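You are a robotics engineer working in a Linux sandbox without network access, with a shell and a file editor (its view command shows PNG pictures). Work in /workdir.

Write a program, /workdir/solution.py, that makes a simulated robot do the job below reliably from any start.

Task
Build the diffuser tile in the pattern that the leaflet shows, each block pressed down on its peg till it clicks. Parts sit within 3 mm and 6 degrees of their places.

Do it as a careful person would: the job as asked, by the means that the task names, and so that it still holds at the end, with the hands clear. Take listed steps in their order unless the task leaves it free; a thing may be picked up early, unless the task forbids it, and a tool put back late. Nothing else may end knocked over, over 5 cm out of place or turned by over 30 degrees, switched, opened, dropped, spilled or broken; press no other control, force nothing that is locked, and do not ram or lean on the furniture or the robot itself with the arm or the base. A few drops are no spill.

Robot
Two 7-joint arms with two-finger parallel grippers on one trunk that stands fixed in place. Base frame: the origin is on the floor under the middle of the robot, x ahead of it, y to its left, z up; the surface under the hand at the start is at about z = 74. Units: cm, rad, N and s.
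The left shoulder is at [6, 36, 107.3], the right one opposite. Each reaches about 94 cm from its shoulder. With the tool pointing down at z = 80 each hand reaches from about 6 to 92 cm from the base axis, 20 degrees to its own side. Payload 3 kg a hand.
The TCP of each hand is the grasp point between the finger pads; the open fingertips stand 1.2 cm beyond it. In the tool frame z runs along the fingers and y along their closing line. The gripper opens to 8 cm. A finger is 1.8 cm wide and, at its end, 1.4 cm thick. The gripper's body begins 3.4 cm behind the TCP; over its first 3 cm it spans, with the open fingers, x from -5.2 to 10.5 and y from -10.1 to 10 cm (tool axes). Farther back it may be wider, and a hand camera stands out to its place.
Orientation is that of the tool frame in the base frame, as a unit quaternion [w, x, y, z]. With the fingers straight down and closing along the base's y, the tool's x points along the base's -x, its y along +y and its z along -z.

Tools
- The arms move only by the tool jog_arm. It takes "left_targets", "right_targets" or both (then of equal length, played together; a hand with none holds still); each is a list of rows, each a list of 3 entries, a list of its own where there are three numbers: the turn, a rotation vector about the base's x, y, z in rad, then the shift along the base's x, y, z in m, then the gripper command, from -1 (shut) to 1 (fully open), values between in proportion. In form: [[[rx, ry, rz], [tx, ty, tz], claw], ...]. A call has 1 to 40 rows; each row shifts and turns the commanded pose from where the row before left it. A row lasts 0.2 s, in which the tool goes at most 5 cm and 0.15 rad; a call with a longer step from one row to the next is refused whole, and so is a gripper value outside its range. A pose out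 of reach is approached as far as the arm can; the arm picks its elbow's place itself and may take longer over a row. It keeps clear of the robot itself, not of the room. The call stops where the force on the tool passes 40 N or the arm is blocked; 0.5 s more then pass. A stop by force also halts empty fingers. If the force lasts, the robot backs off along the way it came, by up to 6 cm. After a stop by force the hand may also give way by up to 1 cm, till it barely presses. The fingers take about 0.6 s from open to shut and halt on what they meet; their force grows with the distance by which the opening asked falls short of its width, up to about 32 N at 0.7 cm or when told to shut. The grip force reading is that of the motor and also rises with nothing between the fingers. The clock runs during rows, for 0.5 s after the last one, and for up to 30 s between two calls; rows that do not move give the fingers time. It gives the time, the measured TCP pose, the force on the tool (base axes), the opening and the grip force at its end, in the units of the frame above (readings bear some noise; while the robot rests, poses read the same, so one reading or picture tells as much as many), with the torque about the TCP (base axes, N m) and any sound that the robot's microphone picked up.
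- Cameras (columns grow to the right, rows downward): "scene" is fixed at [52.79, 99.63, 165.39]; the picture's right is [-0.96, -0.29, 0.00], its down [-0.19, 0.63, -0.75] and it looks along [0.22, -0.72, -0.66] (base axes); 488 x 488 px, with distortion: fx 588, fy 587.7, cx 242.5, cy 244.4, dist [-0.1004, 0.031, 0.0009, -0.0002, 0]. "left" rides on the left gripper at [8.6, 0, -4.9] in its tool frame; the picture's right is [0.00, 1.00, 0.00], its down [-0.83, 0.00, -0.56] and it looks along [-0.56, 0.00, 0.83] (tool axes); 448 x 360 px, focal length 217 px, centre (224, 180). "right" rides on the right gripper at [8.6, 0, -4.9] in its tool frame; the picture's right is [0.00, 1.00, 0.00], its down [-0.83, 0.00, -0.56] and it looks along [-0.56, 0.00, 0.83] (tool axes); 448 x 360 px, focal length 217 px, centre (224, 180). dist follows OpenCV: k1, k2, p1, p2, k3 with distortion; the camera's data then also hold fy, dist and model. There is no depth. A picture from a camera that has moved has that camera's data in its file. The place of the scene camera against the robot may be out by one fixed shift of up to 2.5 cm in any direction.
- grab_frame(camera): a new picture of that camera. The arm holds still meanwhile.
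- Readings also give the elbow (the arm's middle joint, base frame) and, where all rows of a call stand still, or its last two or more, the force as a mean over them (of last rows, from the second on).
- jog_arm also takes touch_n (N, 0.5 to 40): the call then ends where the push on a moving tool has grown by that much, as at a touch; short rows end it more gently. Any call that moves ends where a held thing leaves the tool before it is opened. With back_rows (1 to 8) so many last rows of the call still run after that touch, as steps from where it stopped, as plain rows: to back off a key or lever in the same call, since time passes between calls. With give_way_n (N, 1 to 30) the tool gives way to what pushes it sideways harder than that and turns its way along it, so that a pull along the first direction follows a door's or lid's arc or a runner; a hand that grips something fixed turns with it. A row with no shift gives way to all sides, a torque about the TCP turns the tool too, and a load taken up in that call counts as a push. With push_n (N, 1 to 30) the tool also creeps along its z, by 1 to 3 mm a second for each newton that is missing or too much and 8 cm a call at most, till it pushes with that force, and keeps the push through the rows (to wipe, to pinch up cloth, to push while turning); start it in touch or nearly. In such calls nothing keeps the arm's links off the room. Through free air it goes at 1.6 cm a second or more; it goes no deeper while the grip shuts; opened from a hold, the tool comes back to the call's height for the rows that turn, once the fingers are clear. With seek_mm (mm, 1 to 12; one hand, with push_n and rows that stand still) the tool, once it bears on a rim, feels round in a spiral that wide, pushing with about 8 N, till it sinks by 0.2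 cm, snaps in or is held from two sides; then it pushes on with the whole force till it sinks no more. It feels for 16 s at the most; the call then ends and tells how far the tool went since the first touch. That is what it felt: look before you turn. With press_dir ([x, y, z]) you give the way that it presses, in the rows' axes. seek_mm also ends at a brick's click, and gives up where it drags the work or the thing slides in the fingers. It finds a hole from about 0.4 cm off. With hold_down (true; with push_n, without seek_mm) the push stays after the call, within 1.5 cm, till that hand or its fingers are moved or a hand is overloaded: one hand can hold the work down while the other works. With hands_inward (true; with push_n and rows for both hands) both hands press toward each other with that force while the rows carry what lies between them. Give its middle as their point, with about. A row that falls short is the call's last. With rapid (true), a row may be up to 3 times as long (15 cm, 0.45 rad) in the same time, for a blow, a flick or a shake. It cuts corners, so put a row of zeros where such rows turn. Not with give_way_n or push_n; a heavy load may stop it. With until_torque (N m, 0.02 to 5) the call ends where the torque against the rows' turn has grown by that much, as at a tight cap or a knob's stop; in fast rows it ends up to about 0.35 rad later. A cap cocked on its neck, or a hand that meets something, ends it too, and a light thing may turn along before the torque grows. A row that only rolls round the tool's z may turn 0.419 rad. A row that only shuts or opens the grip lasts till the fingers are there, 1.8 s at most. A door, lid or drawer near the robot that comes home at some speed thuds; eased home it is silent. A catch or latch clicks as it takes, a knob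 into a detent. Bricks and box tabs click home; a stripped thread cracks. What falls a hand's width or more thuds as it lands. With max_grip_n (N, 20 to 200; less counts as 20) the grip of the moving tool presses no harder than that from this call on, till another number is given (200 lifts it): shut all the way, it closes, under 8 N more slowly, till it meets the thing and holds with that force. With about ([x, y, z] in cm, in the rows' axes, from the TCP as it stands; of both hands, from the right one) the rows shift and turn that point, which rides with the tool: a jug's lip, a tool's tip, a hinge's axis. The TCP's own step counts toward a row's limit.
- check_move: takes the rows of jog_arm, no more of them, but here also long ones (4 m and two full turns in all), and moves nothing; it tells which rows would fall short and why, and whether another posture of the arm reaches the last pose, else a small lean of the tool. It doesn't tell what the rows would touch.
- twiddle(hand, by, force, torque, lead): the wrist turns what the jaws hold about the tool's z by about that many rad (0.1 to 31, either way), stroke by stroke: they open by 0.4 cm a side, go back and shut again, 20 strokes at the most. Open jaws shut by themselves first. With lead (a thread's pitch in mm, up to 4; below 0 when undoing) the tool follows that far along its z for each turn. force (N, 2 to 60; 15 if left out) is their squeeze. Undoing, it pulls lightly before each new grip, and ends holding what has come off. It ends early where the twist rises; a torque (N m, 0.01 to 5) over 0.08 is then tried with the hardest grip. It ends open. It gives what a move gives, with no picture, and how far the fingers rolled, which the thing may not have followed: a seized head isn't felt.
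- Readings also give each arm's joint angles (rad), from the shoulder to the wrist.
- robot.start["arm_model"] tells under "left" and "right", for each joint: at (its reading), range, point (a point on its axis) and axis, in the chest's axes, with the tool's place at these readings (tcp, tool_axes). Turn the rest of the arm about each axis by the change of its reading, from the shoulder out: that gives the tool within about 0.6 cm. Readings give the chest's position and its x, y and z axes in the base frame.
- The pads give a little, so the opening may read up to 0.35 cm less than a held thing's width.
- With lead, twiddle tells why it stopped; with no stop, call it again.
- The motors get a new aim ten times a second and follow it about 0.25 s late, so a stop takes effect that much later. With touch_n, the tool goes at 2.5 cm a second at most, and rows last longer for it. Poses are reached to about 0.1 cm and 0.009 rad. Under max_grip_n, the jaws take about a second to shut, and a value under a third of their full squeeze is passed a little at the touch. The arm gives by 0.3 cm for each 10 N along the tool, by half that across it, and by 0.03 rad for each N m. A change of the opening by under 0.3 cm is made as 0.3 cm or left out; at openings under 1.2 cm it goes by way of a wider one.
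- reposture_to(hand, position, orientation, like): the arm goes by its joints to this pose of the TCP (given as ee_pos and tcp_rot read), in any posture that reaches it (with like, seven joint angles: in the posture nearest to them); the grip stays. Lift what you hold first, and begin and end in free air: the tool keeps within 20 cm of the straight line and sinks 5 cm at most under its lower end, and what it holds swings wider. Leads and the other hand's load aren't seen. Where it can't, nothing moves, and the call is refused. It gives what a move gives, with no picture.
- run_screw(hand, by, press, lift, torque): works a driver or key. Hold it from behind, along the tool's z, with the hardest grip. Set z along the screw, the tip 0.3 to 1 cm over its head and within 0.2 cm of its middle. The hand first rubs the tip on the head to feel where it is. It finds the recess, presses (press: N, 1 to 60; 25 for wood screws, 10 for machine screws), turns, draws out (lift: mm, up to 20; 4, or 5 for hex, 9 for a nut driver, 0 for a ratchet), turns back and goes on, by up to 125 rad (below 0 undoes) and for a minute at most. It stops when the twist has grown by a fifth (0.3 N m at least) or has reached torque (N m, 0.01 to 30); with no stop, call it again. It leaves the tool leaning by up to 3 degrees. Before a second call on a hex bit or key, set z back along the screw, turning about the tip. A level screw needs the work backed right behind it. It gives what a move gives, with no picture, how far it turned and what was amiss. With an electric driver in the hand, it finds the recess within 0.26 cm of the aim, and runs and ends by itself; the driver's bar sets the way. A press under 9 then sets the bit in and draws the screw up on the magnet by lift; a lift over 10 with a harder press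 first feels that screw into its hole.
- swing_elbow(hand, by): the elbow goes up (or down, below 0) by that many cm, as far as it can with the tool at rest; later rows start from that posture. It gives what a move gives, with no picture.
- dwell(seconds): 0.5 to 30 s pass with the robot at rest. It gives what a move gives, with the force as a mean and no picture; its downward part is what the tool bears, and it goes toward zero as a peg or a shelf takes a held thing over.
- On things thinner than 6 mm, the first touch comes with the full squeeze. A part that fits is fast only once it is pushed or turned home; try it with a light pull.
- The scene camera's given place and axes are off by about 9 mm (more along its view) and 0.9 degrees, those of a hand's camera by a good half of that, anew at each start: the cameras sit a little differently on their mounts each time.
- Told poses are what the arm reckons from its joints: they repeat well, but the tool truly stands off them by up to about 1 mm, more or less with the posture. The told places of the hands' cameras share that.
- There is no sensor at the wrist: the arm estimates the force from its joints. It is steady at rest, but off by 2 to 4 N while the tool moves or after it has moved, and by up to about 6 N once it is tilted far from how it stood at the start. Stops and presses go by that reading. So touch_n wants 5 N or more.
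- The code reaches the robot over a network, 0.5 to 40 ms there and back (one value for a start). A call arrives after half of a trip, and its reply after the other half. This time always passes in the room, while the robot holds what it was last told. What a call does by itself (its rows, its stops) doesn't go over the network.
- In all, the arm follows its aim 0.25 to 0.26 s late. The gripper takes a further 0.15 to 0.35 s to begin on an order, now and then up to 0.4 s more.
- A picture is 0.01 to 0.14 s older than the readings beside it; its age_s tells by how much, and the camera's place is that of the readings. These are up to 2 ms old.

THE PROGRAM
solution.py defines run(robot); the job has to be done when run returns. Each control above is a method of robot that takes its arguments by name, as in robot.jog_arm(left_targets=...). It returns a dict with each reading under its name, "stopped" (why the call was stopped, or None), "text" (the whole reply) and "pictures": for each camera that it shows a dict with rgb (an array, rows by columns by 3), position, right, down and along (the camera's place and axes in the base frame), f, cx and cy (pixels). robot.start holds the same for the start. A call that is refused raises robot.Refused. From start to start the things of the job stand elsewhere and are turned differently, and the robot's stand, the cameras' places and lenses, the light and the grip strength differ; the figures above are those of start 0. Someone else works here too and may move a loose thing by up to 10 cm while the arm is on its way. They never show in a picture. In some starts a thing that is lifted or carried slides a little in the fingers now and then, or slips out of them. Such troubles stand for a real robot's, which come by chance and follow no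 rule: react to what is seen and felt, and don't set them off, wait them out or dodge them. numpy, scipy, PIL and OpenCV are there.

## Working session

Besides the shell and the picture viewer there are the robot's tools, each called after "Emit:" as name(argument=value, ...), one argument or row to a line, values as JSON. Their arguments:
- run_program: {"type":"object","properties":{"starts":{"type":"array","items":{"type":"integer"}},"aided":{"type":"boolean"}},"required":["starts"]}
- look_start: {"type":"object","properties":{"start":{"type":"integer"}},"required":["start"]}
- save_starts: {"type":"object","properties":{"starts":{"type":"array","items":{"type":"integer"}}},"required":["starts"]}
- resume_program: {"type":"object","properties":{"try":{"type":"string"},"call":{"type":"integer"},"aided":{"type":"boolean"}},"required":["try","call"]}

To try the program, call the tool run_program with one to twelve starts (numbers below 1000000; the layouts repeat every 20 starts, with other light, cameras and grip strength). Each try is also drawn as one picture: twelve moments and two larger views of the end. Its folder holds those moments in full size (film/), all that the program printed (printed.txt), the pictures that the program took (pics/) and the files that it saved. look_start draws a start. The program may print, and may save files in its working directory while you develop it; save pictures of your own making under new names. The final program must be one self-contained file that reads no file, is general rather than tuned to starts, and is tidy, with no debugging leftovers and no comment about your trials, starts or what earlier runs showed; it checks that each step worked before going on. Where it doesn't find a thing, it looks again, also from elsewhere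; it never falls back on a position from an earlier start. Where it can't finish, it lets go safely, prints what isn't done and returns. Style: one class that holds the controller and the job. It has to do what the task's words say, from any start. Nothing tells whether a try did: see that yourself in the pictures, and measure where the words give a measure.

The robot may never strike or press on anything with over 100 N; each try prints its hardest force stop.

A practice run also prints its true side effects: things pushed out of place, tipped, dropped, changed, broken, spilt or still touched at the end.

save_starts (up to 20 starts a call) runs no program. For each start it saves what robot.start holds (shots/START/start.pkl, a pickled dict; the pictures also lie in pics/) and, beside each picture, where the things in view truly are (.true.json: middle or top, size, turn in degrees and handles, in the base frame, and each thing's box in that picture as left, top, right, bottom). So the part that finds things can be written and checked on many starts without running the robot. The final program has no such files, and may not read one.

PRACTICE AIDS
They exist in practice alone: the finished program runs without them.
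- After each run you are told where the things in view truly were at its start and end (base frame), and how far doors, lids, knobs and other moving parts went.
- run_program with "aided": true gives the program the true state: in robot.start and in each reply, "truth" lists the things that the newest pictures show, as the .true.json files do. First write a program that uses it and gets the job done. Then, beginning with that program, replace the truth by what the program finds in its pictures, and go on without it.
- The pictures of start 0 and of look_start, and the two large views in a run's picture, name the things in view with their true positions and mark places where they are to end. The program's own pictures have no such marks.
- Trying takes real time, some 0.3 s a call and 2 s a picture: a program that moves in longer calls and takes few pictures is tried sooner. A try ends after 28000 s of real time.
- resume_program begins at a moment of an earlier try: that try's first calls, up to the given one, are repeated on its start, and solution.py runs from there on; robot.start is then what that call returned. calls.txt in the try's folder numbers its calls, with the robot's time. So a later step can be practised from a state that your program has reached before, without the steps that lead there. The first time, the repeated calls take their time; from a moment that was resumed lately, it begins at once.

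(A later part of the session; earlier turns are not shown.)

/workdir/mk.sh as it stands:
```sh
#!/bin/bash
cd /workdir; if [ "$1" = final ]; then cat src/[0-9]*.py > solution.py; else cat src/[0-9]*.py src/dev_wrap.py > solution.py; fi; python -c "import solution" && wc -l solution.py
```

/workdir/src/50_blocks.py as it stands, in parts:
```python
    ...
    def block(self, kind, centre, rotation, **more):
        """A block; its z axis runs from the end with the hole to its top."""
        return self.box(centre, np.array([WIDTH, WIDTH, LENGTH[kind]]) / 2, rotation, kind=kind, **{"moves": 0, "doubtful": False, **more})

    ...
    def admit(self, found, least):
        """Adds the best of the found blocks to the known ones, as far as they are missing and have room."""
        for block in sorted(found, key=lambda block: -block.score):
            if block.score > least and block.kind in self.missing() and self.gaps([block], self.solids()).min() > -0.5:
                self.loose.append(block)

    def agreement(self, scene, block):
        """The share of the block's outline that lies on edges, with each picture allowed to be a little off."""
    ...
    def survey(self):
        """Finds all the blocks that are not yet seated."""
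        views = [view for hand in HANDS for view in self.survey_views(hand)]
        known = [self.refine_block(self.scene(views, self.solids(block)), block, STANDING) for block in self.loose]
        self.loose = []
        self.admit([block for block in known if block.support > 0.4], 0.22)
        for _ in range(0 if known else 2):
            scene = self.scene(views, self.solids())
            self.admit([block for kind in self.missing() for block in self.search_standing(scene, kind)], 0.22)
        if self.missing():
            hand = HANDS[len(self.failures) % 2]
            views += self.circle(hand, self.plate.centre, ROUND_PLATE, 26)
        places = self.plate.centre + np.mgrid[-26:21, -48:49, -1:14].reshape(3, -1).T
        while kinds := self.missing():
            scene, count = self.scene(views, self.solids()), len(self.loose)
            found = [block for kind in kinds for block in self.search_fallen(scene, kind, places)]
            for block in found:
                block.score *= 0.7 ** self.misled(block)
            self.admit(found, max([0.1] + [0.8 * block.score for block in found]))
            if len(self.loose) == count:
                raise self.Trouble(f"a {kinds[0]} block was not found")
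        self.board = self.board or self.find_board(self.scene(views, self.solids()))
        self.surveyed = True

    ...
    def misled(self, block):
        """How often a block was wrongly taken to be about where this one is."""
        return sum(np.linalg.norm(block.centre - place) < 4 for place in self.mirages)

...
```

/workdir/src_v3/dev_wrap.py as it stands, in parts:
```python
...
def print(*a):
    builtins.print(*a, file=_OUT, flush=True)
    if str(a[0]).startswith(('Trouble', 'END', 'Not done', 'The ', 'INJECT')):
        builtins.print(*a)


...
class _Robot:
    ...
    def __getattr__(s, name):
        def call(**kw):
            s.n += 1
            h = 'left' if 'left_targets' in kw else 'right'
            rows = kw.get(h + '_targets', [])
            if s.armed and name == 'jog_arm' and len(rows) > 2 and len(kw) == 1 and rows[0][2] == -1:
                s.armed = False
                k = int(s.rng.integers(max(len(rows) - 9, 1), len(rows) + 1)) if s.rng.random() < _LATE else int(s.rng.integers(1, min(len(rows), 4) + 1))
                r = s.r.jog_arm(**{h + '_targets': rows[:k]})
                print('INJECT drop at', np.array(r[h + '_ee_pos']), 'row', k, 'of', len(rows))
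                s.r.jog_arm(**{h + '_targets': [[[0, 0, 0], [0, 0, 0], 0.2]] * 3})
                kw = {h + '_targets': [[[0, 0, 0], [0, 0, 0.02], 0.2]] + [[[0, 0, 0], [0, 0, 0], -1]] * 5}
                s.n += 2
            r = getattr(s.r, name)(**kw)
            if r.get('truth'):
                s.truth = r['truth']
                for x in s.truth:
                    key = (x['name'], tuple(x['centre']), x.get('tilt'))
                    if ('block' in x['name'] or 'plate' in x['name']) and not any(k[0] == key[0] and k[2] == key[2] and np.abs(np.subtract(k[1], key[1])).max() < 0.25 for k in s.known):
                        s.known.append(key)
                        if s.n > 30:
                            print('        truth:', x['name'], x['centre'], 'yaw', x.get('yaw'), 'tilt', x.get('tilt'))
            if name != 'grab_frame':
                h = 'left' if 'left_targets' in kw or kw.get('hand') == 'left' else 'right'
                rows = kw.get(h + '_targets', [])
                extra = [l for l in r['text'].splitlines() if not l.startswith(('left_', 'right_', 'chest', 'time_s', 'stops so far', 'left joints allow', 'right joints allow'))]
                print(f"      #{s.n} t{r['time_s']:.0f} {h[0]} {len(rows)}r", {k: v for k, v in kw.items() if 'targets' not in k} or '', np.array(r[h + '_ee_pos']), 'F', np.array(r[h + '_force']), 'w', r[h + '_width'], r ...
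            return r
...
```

```bash
cd /workdir && cat src/30_vision.py src/40_plate.py
```

```text
    # ------------------------------------------------------------------ pictures

    def look(self, hand):
        return self.view_of(hand, self.robot.grab_frame(camera=hand)["pictures"][hand])

    def lens_in_tool(self, hand):
        """The told place of the hand's camera and the way that it looks, in the tool's frame."""
        picture, (position, rotation) = self.robot.start["pictures"][hand], self.pose(hand)
        return (picture["position"] - position) @ rotation, picture["along"] @ rotation

    def viewpoint(self, hand, target, rotation, least):
        """The nearest pose in free air, at least that far off, from which the camera looks at the target."""
        place, along = self.lens[hand]
        poses = [self.within_reach(hand, (target - rotation @ (place + distance * along), rotation), 1.5)
                 for distance in np.arange(least, 60)]
        return poses[np.argmax(self.clearances(hand, poses, OPEN, self.obstacles()) > 2)]

    def look_from(self, hand, pose):
        """A picture from the pose, or from as near to it as the arm reaches; None if that is not in free air."""
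        pose = self.within_reach(hand, pose, 1.5)
        if self.clearances(hand, [pose], OPEN, self.obstacles())[0] < 1.5 or self.heading(hand, pose)[1] < 0.05:
            return None
        self.go(hand, pose)
        self.set_fingers(hand, OPEN)
        return self.look(hand)

    def circle(self, hand, target, attitudes, distance):
        """Pictures of the target from all round."""
        side, arm, views = SIDE[hand], target - self.shoulder(hand), []
        for yaw, lean, roll in attitudes:
            rotation = self.attitude(np.arctan2(arm[1], arm[0]) + side * yaw * DEG, lean * DEG, side * roll * DEG)
            views.append(self.look_from(hand, self.viewpoint(hand, target, rotation, distance)))
        return [view for view in views if view]

    def view_of(self, hand, picture):
        rgb = np.ascontiguousarray(picture["rgb"], np.float32)
        return Record(hand=hand, rgb=rgb, smooth=cv2.GaussianBlur(rgb, (0, 0), 0.7), maps={},
                      eye=np.array(picture["position"], float),
                      axes=np.column_stack([picture[name] for name in ("right", "down", "along")]),
                      focal=picture["f"], middle=np.array([picture["cx"], picture["cy"]]) - 0.5,
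                      tool=self.pose(hand), opening=self.reading[hand + "_width"])

    def camera(self, view, mount=None):
        """The camera's true pose: the told one, corrected by how it sits on its mount."""
        mount = self.mount[view.hand] if mount is None else mount
        return view.eye + view.axes @ mount[:3], view.axes @ self.turn(mount[3:])

    def project(self, view, points, camera=None):
        eye, axes = camera or self.camera(view)
        local = (points - eye) @ axes
        return local[..., :2] / np.maximum(local[..., 2:], 0.1) * view.focal + view.middle

    def rays(self, view, pixels):
        flat = (np.asarray(pixels, float) - view.middle) / view.focal
        return np.column_stack([flat, np.ones(len(flat))]) @ self.camera(view)[1].T

    def on_level(self, view, pixels, height):
        eye, rays = self.camera(view)[0], self.rays(view, pixels)
        return eye + rays * ((height - eye[2]) / rays[:, 2:])

    @staticmethod
    def inside(view, pixels, border=3):
        return ((pixels >= border) & (pixels < np.array(view.rgb.shape[1::-1]) - 1 - border)).all(-1)

    def fingers(self, view):
        return [self.box(part.centre, part.half + 0.2, part.rotation)
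                for part in self.hand_boxes(view.tool, view.opening)[-6:]]

    def edge_maps(self, view, blur):
        """For each of 12 directions, how clearly an edge runs that way at each pixel, from 0 to 1."""
        if blur not in view.maps:
            image = np.log(view.smooth + 14)
            grad_u, grad_v = (cv2.Sobel(image, cv2.CV_32F, *order, scale=1 / 8) for order in ((1, 0), (0, 1)))
            v, u = np.mgrid[-4:5, -4:5]
            maps = []
            for angle in np.arange(12) * np.pi / 12:
                c, s = np.float32(np.cos(angle)), np.float32(np.sin(angle))
                kernel = np.exp(-(c * u + s * v) ** 2 / 8 - (c * v - s * u) ** 2 / 0.5)
                across, along = (np.linalg.norm(cv2.filter2D(grad, -1, kernel / kernel.sum()), axis=2)
                                 for grad in (c * grad_v - s * grad_u, c * grad_u + s * grad_v))
                strength = np.maximum(across - 1.5 * along - 0.01, 0)
                strength = strength / (strength + 0.04) * (across / (cv2.dilate(across, np.ones((3, 3))) + 1e-6)) ** 2
                spread = cv2.dilate(strength, cv2.getStructuringElement(cv2.MORPH_ELLIPSE, (2 * blur + 1,) * 2))
                maps.append(cv2.GaussianBlur(spread, (0, 0), 0.5 + blur / 2))
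            view.maps[blur] = (np.array(maps) * 255).astype(np.uint8)
        return view.maps[blur]

    def depth_map(self, view, boxes):
        """How far along the camera's axis the fingers or the boxes lie, at every third pixel."""
        v, u = np.mgrid[1:view.rgb.shape[0]:3, 1:view.rgb.shape[1]:3]
        rays = self.rays(view, np.column_stack([u.ravel(), v.ravel()]))
        return self.first_hit(self.camera(view)[0], rays, self.fingers(view) + boxes).reshape(u.shape)

    def edge_scores(self, scene, outline, centres, rotations, blur):
        """For many poses of an outline: the mean clearness of its edges in view, and the share in view."""
        total, count = np.zeros((2, len(centres)))
        for view, depth in zip(scene.views, scene.depths):
            eye, axes = self.camera(view)
            maps = self.edge_maps(view, blur)
            shifts, turns = ((centres - eye) @ axes).astype(np.float32), (axes.T @ rotations).astype(np.float32)
            middles = self.project(view, centres)
            in_view = np.flatnonzero(self.inside(view, middles, -60))
            for some in np.array_split(in_view, len(in_view) // 2000 + 1):
                point, way, normal_a, normal_b = np.tensordot(turns[some], outline.astype(np.float32), (2, 2)).transpose(3, 1, 0, 2)
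                point = point + shifts[some].T[:, :, None]
                flat = point[:2] / np.maximum(point[2], 0.1)
                u, v = (flat[k] * view.focal + (view.middle[k] + 0.5) for k in (0, 1))
                seen = (np.minimum((normal_a * point).sum(0), (normal_b * point).sum(0)) < 0) & (u > 2) & (v > 2)
                seen &= (u < maps.shape[2] - 3) & (v < maps.shape[1] - 3)
                u, v = (u * seen).astype(int), (v * seen).astype(int)
                seen &= point[2] < depth[v // 3, u // 3] + 0.5
                slope = way[:2] - flat * way[2]
                direction = np.rint(np.arctan2(slope[1], slope[0]) * (12 / np.pi)).astype(int) % 12
                total[some] += (maps[direction, v, u] * seen).sum(1) / 255
                count[some] += seen.sum(1)
        return total / (count + 0.1 * len(outline) * len(scene.views)), count / len(outline)

    def match_edges(self, view, camera, pose, outline, hiding, reach):
        """The outline's points in view, their normals in the picture and the edge found near each."""
        point, way, normal_a, normal_b = (outline @ pose[1].T).swapaxes(0, 1)
        point = point + pose[0]
        sight = point - camera[0]
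        facing = np.array([(normal * sight).sum(1) for normal in (normal_a, normal_b)]) / np.linalg.norm(sight, axis=1)
        pixel = self.project(view, point, camera)
        sliver = (abs(facing).min(0) < 0.06) & (facing.max(0) < 0)
        seen = (facing.min(0) < -0.06) & ~sliver & self.inside(view, pixel, 5)
        seen[seen] = self.first_hit(camera[0], sight[seen], self.fingers(view) + hiding, 0.08) > 0.97
        if not seen.any():
            return None
        pixel = pixel[seen]
        along = self.project(view, point[seen] + 0.01 * way[seen], camera) - pixel
        along /= np.linalg.norm(along, axis=1, keepdims=True) + 1e-12
        normal = along[:, ::-1] * [-1, 1]
        offsets = np.arange(-reach - 1, reach + 1.1, 0.5)
        line = pixel[:, None] + offsets[:, None] * normal[:, None]
        profile = sum(cv2.remap(view.smooth, (line + k * along[:, None]).astype(np.float32), None, cv2.INTER_CUBIC,
                                borderMode=cv2.BORDER_REPLICATE) for k in (-1.2, 0, 1.2)) / 3
        slope = np.linalg.norm(profile[:, 2:] - profile[:, :-2], axis=2)
        before, here, after = slope[:, :-2], slope[:, 1:-1], slope[:, 2:]
        contrast = here / (np.linalg.norm(profile[:, 2:-2], axis=2) + 25)
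        merit = np.sqrt(contrast) * ((here >= before) & (here > after)) * np.exp(-0.7 * (offsets[2:-2] / reach) ** 2)
        best = np.arange(len(pixel)), merit.argmax(1)
        shift = offsets[2:-2][best[1]] + 0.25 * ((before - after) / np.minimum(before - 2 * here + after, -1e-6))[best]
        weight = np.clip((contrast[best] - 0.015) / 0.05, 0, 1) * (merit[best] > 0)
        return Record(points=outline[seen, 0], normal=normal, pixel=pixel + np.where(weight > 0, shift, 0)[:, None] * normal,
                      weight=weight)

    def fit_edges(self, views, outline, place, spread, hiding, reaches, start=None):
        """Fits the numbers from which place(numbers, view) makes the camera's pose and the outline's.

        The numbers are expected within spread of zero.  Gives them, the share of the outline's points
        in view that lie on an edge, and how many points are in view.
        """
        numbers = np.zeros(len(spread)) if start is None else start
        for reach in reaches:
            matches = [(view, self.match_edges(view, *place(numbers, view), outline, hiding, reach)) for view in views]
            matches = [(view, match) for view, match in matches if match]
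            if not matches:
                return numbers, 0.0, 0
            weight = np.concatenate([match.weight for _, match in matches])

            def misses(trial):
                parts = []
                for view, match in matches:
                    camera, (centre, rotation) = place(trial, view)
                    pixels = self.project(view, match.points @ rotation.T + centre, camera)
                    parts.append(((pixels - match.pixel) * match.normal).sum(1))
                return np.concatenate(parts)

            for _ in range(3):
                miss = misses(numbers)
                slopes = np.column_stack([misses(numbers + 1e-3 * step) - miss for step in np.diag(spread)]) * 1e3
                trust = weight / (1 + (miss / (0.25 * reach + 0.1)) ** 2)
                numbers = numbers - spread * np.linalg.solve(slopes.T * trust @ slopes + np.eye(len(spread)),
                                                             slopes.T * trust @ miss + numbers / spread)
        return numbers, float(np.mean((weight > 0.3) & (abs(misses(numbers)) < 0.8))), len(weight)

    # ------------------------------------------------------------------ the plate

    @staticmethod
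    def quadrilateral(contour):
        """The four corners of a contour that is nearly a quadrilateral, clockwise in the picture, or None."""
        hull = cv2.convexHull(contour)
        for tolerance in (0.02, 0.04, 0.06):
            corners = cv2.approxPolyDP(hull, tolerance * cv2.arcLength(hull, True), True)
            if len(corners) == 4 and abs(cv2.contourArea(corners) / max(cv2.contourArea(contour), 1) - 1) < 0.2:
                return corners[:, 0].astype(float)
        return None

    def marks(self, view):
        """The corners of every dark square with a bright dot in it."""
        found = []
        for level in (50, 75, 35, 100):
            contours, tree = cv2.findContours((view.smooth[..., 0] < level).astype(np.uint8), cv2.RETR_CCOMP,
                                              cv2.CHAIN_APPROX_NONE)
            for dot, (_, _, _, parent) in zip(contours, tree[0] if contours else ()):
                if parent >= 0 and 12 < cv2.contourArea(dot) < 2000 and 2 < cv2.contourArea(contours[parent]) / cv2.contourArea(dot) < 8:
                    corners = self.quadrilateral(contours[parent])
                    if corners is not None and all(np.linalg.norm(corners.mean(0) - other.mean(0)) > 4 for other in found):
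                        found.append(corners)
        return found

    def spot_plate(self, view):
        """Looks for the plate around each mark in the picture."""
        best, plate = 0.42, None
        scene = self.scene([view], [])
        eye = self.camera(view)[0]
        for corners in self.marks(view):
            square = self.on_level(view, corners, TABLE_Z + PLATE_THICK)
            sides = (square - np.roll(square, 1, axis=0)) @ [1, 1j, 0]
            if (self.rays(view, corners)[:, 2] > 0).any() or abs(abs(sides) / (2 * MARK_HALF) - 1).max() > 0.45:
                continue
            yaw = np.angle((sides ** 4).sum()) / 4
            trials = [(eye + (square.mean(0) - eye) * (1 - rise / (eye[2] - square[0, 2])), self.turn((yaw + turn) * UP))
                      for rise in np.arange(-2, 6, 0.4) for turn in np.arange(-8, 9) * DEG]
            spots, rotations = map(np.array, zip(*trials))
            for mark in CELLS:
                centres = spots - rotations @ self.cell_offset(mark)
                outline = self.outline(self.plate_edges(mark, [cell for cell in CELLS if cell != mark]), 1.0)
                scores, shares = self.edge_scores(scene, outline, centres, rotations, 1)
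                k = np.argmax(scores * (shares > 0.4))
                if scores[k] > best and shares[k] > 0.4:
                    best, plate = scores[k], Record(centre=centres[k], rotation=rotations[k], mark=mark)
        return plate

    def calibrate(self, hand, views, height_known=False):
        """Fits the camera's seat on the hand and the plate's pose to views of the plate from many sides."""
        plate = self.plate
        spread = np.array([0.6, 0.6, 0.6, 0.01, 0.01, 0.01, 2.0, 2.0, 1e-4 if height_known else 2.0, 0.1])

        def place(numbers, view):
            return self.camera(view, numbers[:6]), (plate.centre + numbers[6:9], self.turn(numbers[9] * UP) @ plate.rotation)

        square = self.cell_offset(plate.mark) + MARK_HALF * np.array([[1, 1, 0], [1, -1, 0], [-1, -1, 0], [-1, 1, 0]])
        sightings = []
        for view in views:
            expected = self.project(view, square @ plate.rotation.T + plate.centre)
            middles = [corners.mean(0) for corners in self.marks(view)
                       if 0.55 < cv2.contourArea(np.float32(corners)) / cv2.contourArea(np.float32(expected)) < 1.6]
            middle = min(middles, key=lambda middle: np.linalg.norm(middle - expected.mean(0)), default=np.inf)
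            if np.linalg.norm(middle - expected.mean(0)) < 45:
                sightings.append((view, middle))
        if len(sightings) < 4:
            return False

        def misses(numbers):
            parts = [numbers / spread]
            for view, middle in sightings:
                camera, (centre, rotation) = place(numbers, view)
                parts.append(self.project(view, square @ rotation.T + centre, camera).mean(0) - middle)
            return np.concatenate(parts)

        numbers = least_squares(misses, np.zeros(10), x_scale=spread, loss="soft_l1").x
        rim = self.outline(self.plate_edges(plate.mark, []), 0.5)
        numbers = self.fit_edges(views, rim, place, spread, [], (6, 4, 2), numbers)[0]
        whole = self.outline(self.plate_edges(plate.mark, [cell for cell in CELLS if cell != plate.mark]), 0.4)
        numbers, support, _ = self.fit_edges(views, whole, place, spread, [], (2, 1.5, 1.5), numbers)
        if support < 0.4:
            return False
        self.mount[hand] = numbers[:6]
        plate.centre, plate.rotation = place(numbers, views[0])[1]
        return True

    def find_plate(self):
        """Looks for the plate from where the hands are, then from further places over the table."""
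        views = [self.view_of(hand, self.robot.start["pictures"][hand]) for hand in HANDS]
        self.plate = self.spot_plate(views[0]) or self.spot_plate(views[1])
        self.park(*HANDS)
        for ahead, aside, hand in itertools.product((64, 48, 74), (8, 26, 44), HANDS):
            if self.plate is None:
                view = self.look_from(hand, (np.array([ahead, SIDE[hand] * aside, 104.0]), self.attitude(0)))
                self.plate = view and self.spot_plate(view)
        if self.plate is None:
            raise self.Trouble("the plate was not found")

    def measure_plate(self, hand):
        """Calibrates the hand's camera on the plate; looks a second time from further off if that fails."""
        for distance in (18, 24):
            views = self.circle(hand, self.plate.centre, ROUND_PLATE, distance)
            if self.calibrate(hand, views):
                self.circles[hand] = views
                return
        self.plate = None
        raise self.Trouble(f"the plate could not be measured with the {hand} camera")

    def refine_plate(self, view):
        """Fits the plate, with the blocks on it, to this picture; tells how much of its outline lies on edges."""
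        plate, held = self.plate, self.held[view.hand]
        edges = list(self.plate_edges(plate.mark, [cell for cell in self.pattern if cell not in self.seated]))
        for cell in self.seated:
            half = self.seat(cell).half
            edges += self.box_edges(half, self.cell_offset(cell) + UP * half[2])

        def place(numbers, _):
            return self.camera(view), (plate.centre + numbers[:3], self.turn(numbers[3] * UP) @ plate.rotation)

        hiding = self.solids()[:-1] + ([self.carried(held, view.tool)] if held else [])
        numbers, support, count = self.fit_edges([view], self.outline(edges, 0.3), place, np.array([0.1, 0.1, 0.003, 0.005]),
                                                 hiding, (5, 3, 2, 1.5))
        if support > 0.4 and count > 60:
            plate.centre, plate.rotation = place(numbers, view)[1]
        return support
```

```bash
cd /workdir && cat src/45_leaflet.py; cat t18.py; cat off2.py
```

```text
    # ------------------------------------------------------------------ the leaflet

    def read_plan(self, view):
        """Reads the leaflet's view from above: the kind in each cell, and the corners of the drawing."""
        for level in (90, 70, 110, 55, 130):
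            dark = (view.smooth[..., 2] < level).astype(np.uint8)
            for contour in cv2.findContours(cv2.morphologyEx(dark, cv2.MORPH_OPEN, np.ones((3, 3))), cv2.RETR_LIST,
                                            cv2.CHAIN_APPROX_NONE)[0]:
                corners = self.quadrilateral(contour) if 1200 < cv2.contourArea(contour) < 30000 else None
                if corners is not None and self.inside(view, corners).all():
                    kinds = self.read_cells(view, corners)
                    if kinds is not None:
                        return Record(kinds=kinds, corners=corners, view=view)
        return None

    @staticmethod
    def read_cells(view, corners):
        """The 4 x 4 kinds in a drawing of the tile, with "mark" in the marked cell; None if it is no such drawing."""
        square = PLATE_HALF * np.float32([[-1, -1], [-1, 1], [1, 1], [1, -1]])
        homography = cv2.getPerspectiveTransform(square, np.float32(corners))

        def colours(points):
            pixels = cv2.perspectiveTransform(np.float32(points)[None], homography)
            return np.log(cv2.remap(view.smooth, pixels, None, cv2.INTER_LINEAR, borderMode=cv2.BORDER_REPLICATE)[0] + 8)

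        paper = np.median(colours(np.vstack([square, (square + np.roll(square, 1, 0)) / 2]) * 1.1), axis=0)
        ring = np.array([point for point in itertools.product((-1, 0, 1), repeat=2) if any(point)])
        kinds = np.empty((4, 4), object)
        for cell in CELLS:
            middle = (np.array(cell) - 1.5) * PITCH
            rim, dot = colours(middle + 1.2 * ring) - paper, colours(middle + 0.3 * ring) - paper
            red, green, blue = np.median(np.vstack([rim, dot]), axis=0)
            misfit = {kind: np.linalg.norm((np.array([red - green, green - blue, red]) - ink) * [1, 1, 0.6]) for kind, ink in INKS.items()}
            if np.median(dot) - np.median(rim) > 0.5 and np.median(dot) > -0.6:
                kinds[cell] = "mark"
            elif min(misfit.values()) < 0.3 and np.median(abs(rim - np.median(dot, axis=0))) < 0.15:
                kinds[cell] = min(misfit, key=misfit.get)
            else:
                return None
        return kinds if (kinds == "mark").sum() == 1 and len(set(kinds.flat)) > 3 else None

    def read_leaflet(self):
        """Looks round from above the plate till two pictures show the same plan."""
        hand, plans = min(HANDS, key=lambda hand: np.linalg.norm(self.plate.centre - self.shoulder(hand))), []
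        for yaw in (0, -35, 35, -70, 70):
            for ahead, aside in ((4, 0), (4, 9), (4, -9), (-3, 18), (-3, -18)):
                place = self.plate.centre + self.turn(yaw * DEG * UP) @ [ahead, aside, 25]
                view = self.look_from(hand, (place, self.attitude((yaw - aside / 2) * DEG, 27 * DEG)))
                plan = view and self.read_plan(view)
                if plan and self.align_plan(plan):
                    for other in plans:
                        if (other.kinds == plan.kinds).all():
                            self.pattern = {cell: plan.kinds[cell] for cell in CELLS if cell != self.plate.mark}
                            self.fixtures.append(self.leaflet_box([plan, other]))
                            return
                    plans.append(plan)
        raise self.Trouble("the leaflet could not be read")

    def align_plan(self, plan):
        """Turns the plan till its mark lies as the plate's does."""
        for _ in range(4):
            if plan.kinds[self.plate.mark] == "mark":
                return True
            plan.kinds, plan.corners = np.rot90(plan.kinds), np.roll(plan.corners, -1, axis=0)
        return False

    def leaflet_box(self, plans):
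        """The room that the leaflet takes up, from where its drawing is seen; that is in its lower right corner."""
        corners = []
        for k in range(4):
            rays = [self.rays(plan.view, plan.corners[k:k + 1])[0] for plan in plans]
            across = [np.eye(3) - np.outer(ray, ray) / (ray @ ray) for ray in rays]
            corners.append(np.linalg.solve(sum(across), sum(a @ self.camera(plan.view)[0] for a, plan in zip(across, plans))))
        normal = np.cross(corners[3] - corners[1], corners[2] - corners[0])
        size = np.sqrt(np.linalg.norm(normal) / 2)
        normal /= np.linalg.norm(normal)
        right = np.cross(UP, normal) / np.linalg.norm(np.cross(UP, normal))
        axes = np.column_stack([right, np.cross(normal, right), normal])
        return self.box(np.mean(corners, axis=0) + axes @ [-1.5 * size, 0.8 * size, 0], [2.4 * size, 1.7 * size, 1.0], axes)

import sys,glob,re,pickle,numpy as np
from types import SimpleNamespace
for d in sorted(glob.glob(sys.argv[1])):
    L=pickle.load(open(d+'/log.pkl','rb'));out=[]
    txt=open(d+'/trace.txt').read()
    for seg in txt.split('>> take ')[1:]:
        kind=re.search(r'block=<(\w+)',seg)[1];m=re.search(r'held=<\w+ \[([^\]]*)\]',seg);c=np.array(m[1].split(),float)
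        head=seg.split('>> recover')[0]
        ts=[int(x) for x in re.findall(r'#\d+ t(\d+) .* w (?:3\.[89]\d?|4\.\d+) [2-4]\d',head)]
        s=kind[0]+('' if 'cell=(' in seg.split('\n')[0] else '*')
        if 'INJECT' in head:s+='I'
        elif 'slipped' in head:s+='SLIP(%d)'%(int(re.findall(r'#\d+ t(\d+)',head)[-1])-ts[0])
        elif 'TROUBLE' in head:s+='T'
        if 'seek_mm' in head:s+='s'
        if '>> tamp' in head:s+='t'
        if 'STOP' in head and 'passed' in head:s+='F'
        out.append(s)
    print(d[-7:],' '.join(out))
import pickle,glob,time,numpy as np,cv2,sys,json
from show import mont
exec(''.join(open(f).read() for f in sorted(glob.glob('/workdir/src/[0-9]*.py'))))
np.set_printoptions(precision=2,suppress=True,linewidth=170)
class Fake:
    def __init__(s,n): s.start=pickle.load(open(f'/workdir/shots/{n%20}/start.pkl','rb'))
def load(d):
    t=TileBuilder(Fake(int(d.split('start')[1])));V=[]
    for l in pickle.load(open(d+'/log.pkl','rb')):
        v=Record(**l['view']);v.rgb=v.rgb.astype(np.float32);v.smooth=cv2.GaussianBlur(v.rgb,(0,0),.7);v.maps={};v.l=l;V.append(v)
    return t,V
def state(t,v):
    vars(t).update(pickle.loads(v.l['state']));t.reading=v.l['reading']
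def draw(t,v,boxes,col=(0,255,0),im=None,s=2):
    if im is None: im=cv2.resize(((v.rgb/255)**.7*255).astype(np.uint8),None,fx=s,fy=s,interpolation=cv2.INTER_CUBIC)
    for b in boxes:
        for a,e,n1,n2 in t.box_edges(b.half):
            P=np.array([a,e])@b.rotation.T+b.centre;d=P[0]-t.camera(v)[0]
            if min(d@b.rotation@n1,d@b.rotation@n2)>0:continue
            u=(t.project(v,P)+.5)*s-.5
            if abs(u).max()<5000:cv2.line(im,tuple((u[0]*16).astype(int).tolist()),tuple((u[1]*16).astype(int).tolist()),col,1,cv2.LINE_AA,4)
    return im
def pic(v): return ((v.rgb/255)**.7*255).astype(np.uint8)
```

```bash
cd /workdir && python - <<'E'
import re
p='src/50_blocks.py';s=open(p).read()
s=s.replace("""                block.score *= 0.7 ** self.misled(block)
            self.admit(found, max([0.1] + [0.8 * block.score for block in found]))""","""                block.score *= self.agreement(scene, block) * 0.7 ** self.misled(block)
            self.admit(found, max([0.05] + [0.8 * block.score for block in found]))""")
open(p,'w').write(s)
p='src/dev_wrap.py';s=open(p).read()
s=s.replace("""            if name != 'grab_frame':
""","""            if name == 'check_move':
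                if 'fall short' in r['text']:
                    print(f"      #{s.n} check short:", r['text'][:160].replace('\\n', ' | '))
            elif name != 'grab_frame':
""")
open(p,'w').write(s)
E
./mk.sh; grep -n "agreement(scene, block) \* 0.7" solution.py | head -2; df -h /workdir | tail -1; du -sh runs
```

```text
1720 solution.py
1008:                block.score *= self.agreement(scene, block) * 0.7 ** self.misled(block)
/dev/vda        252G  4.6G   77G   6% /
2.8G	runs
```

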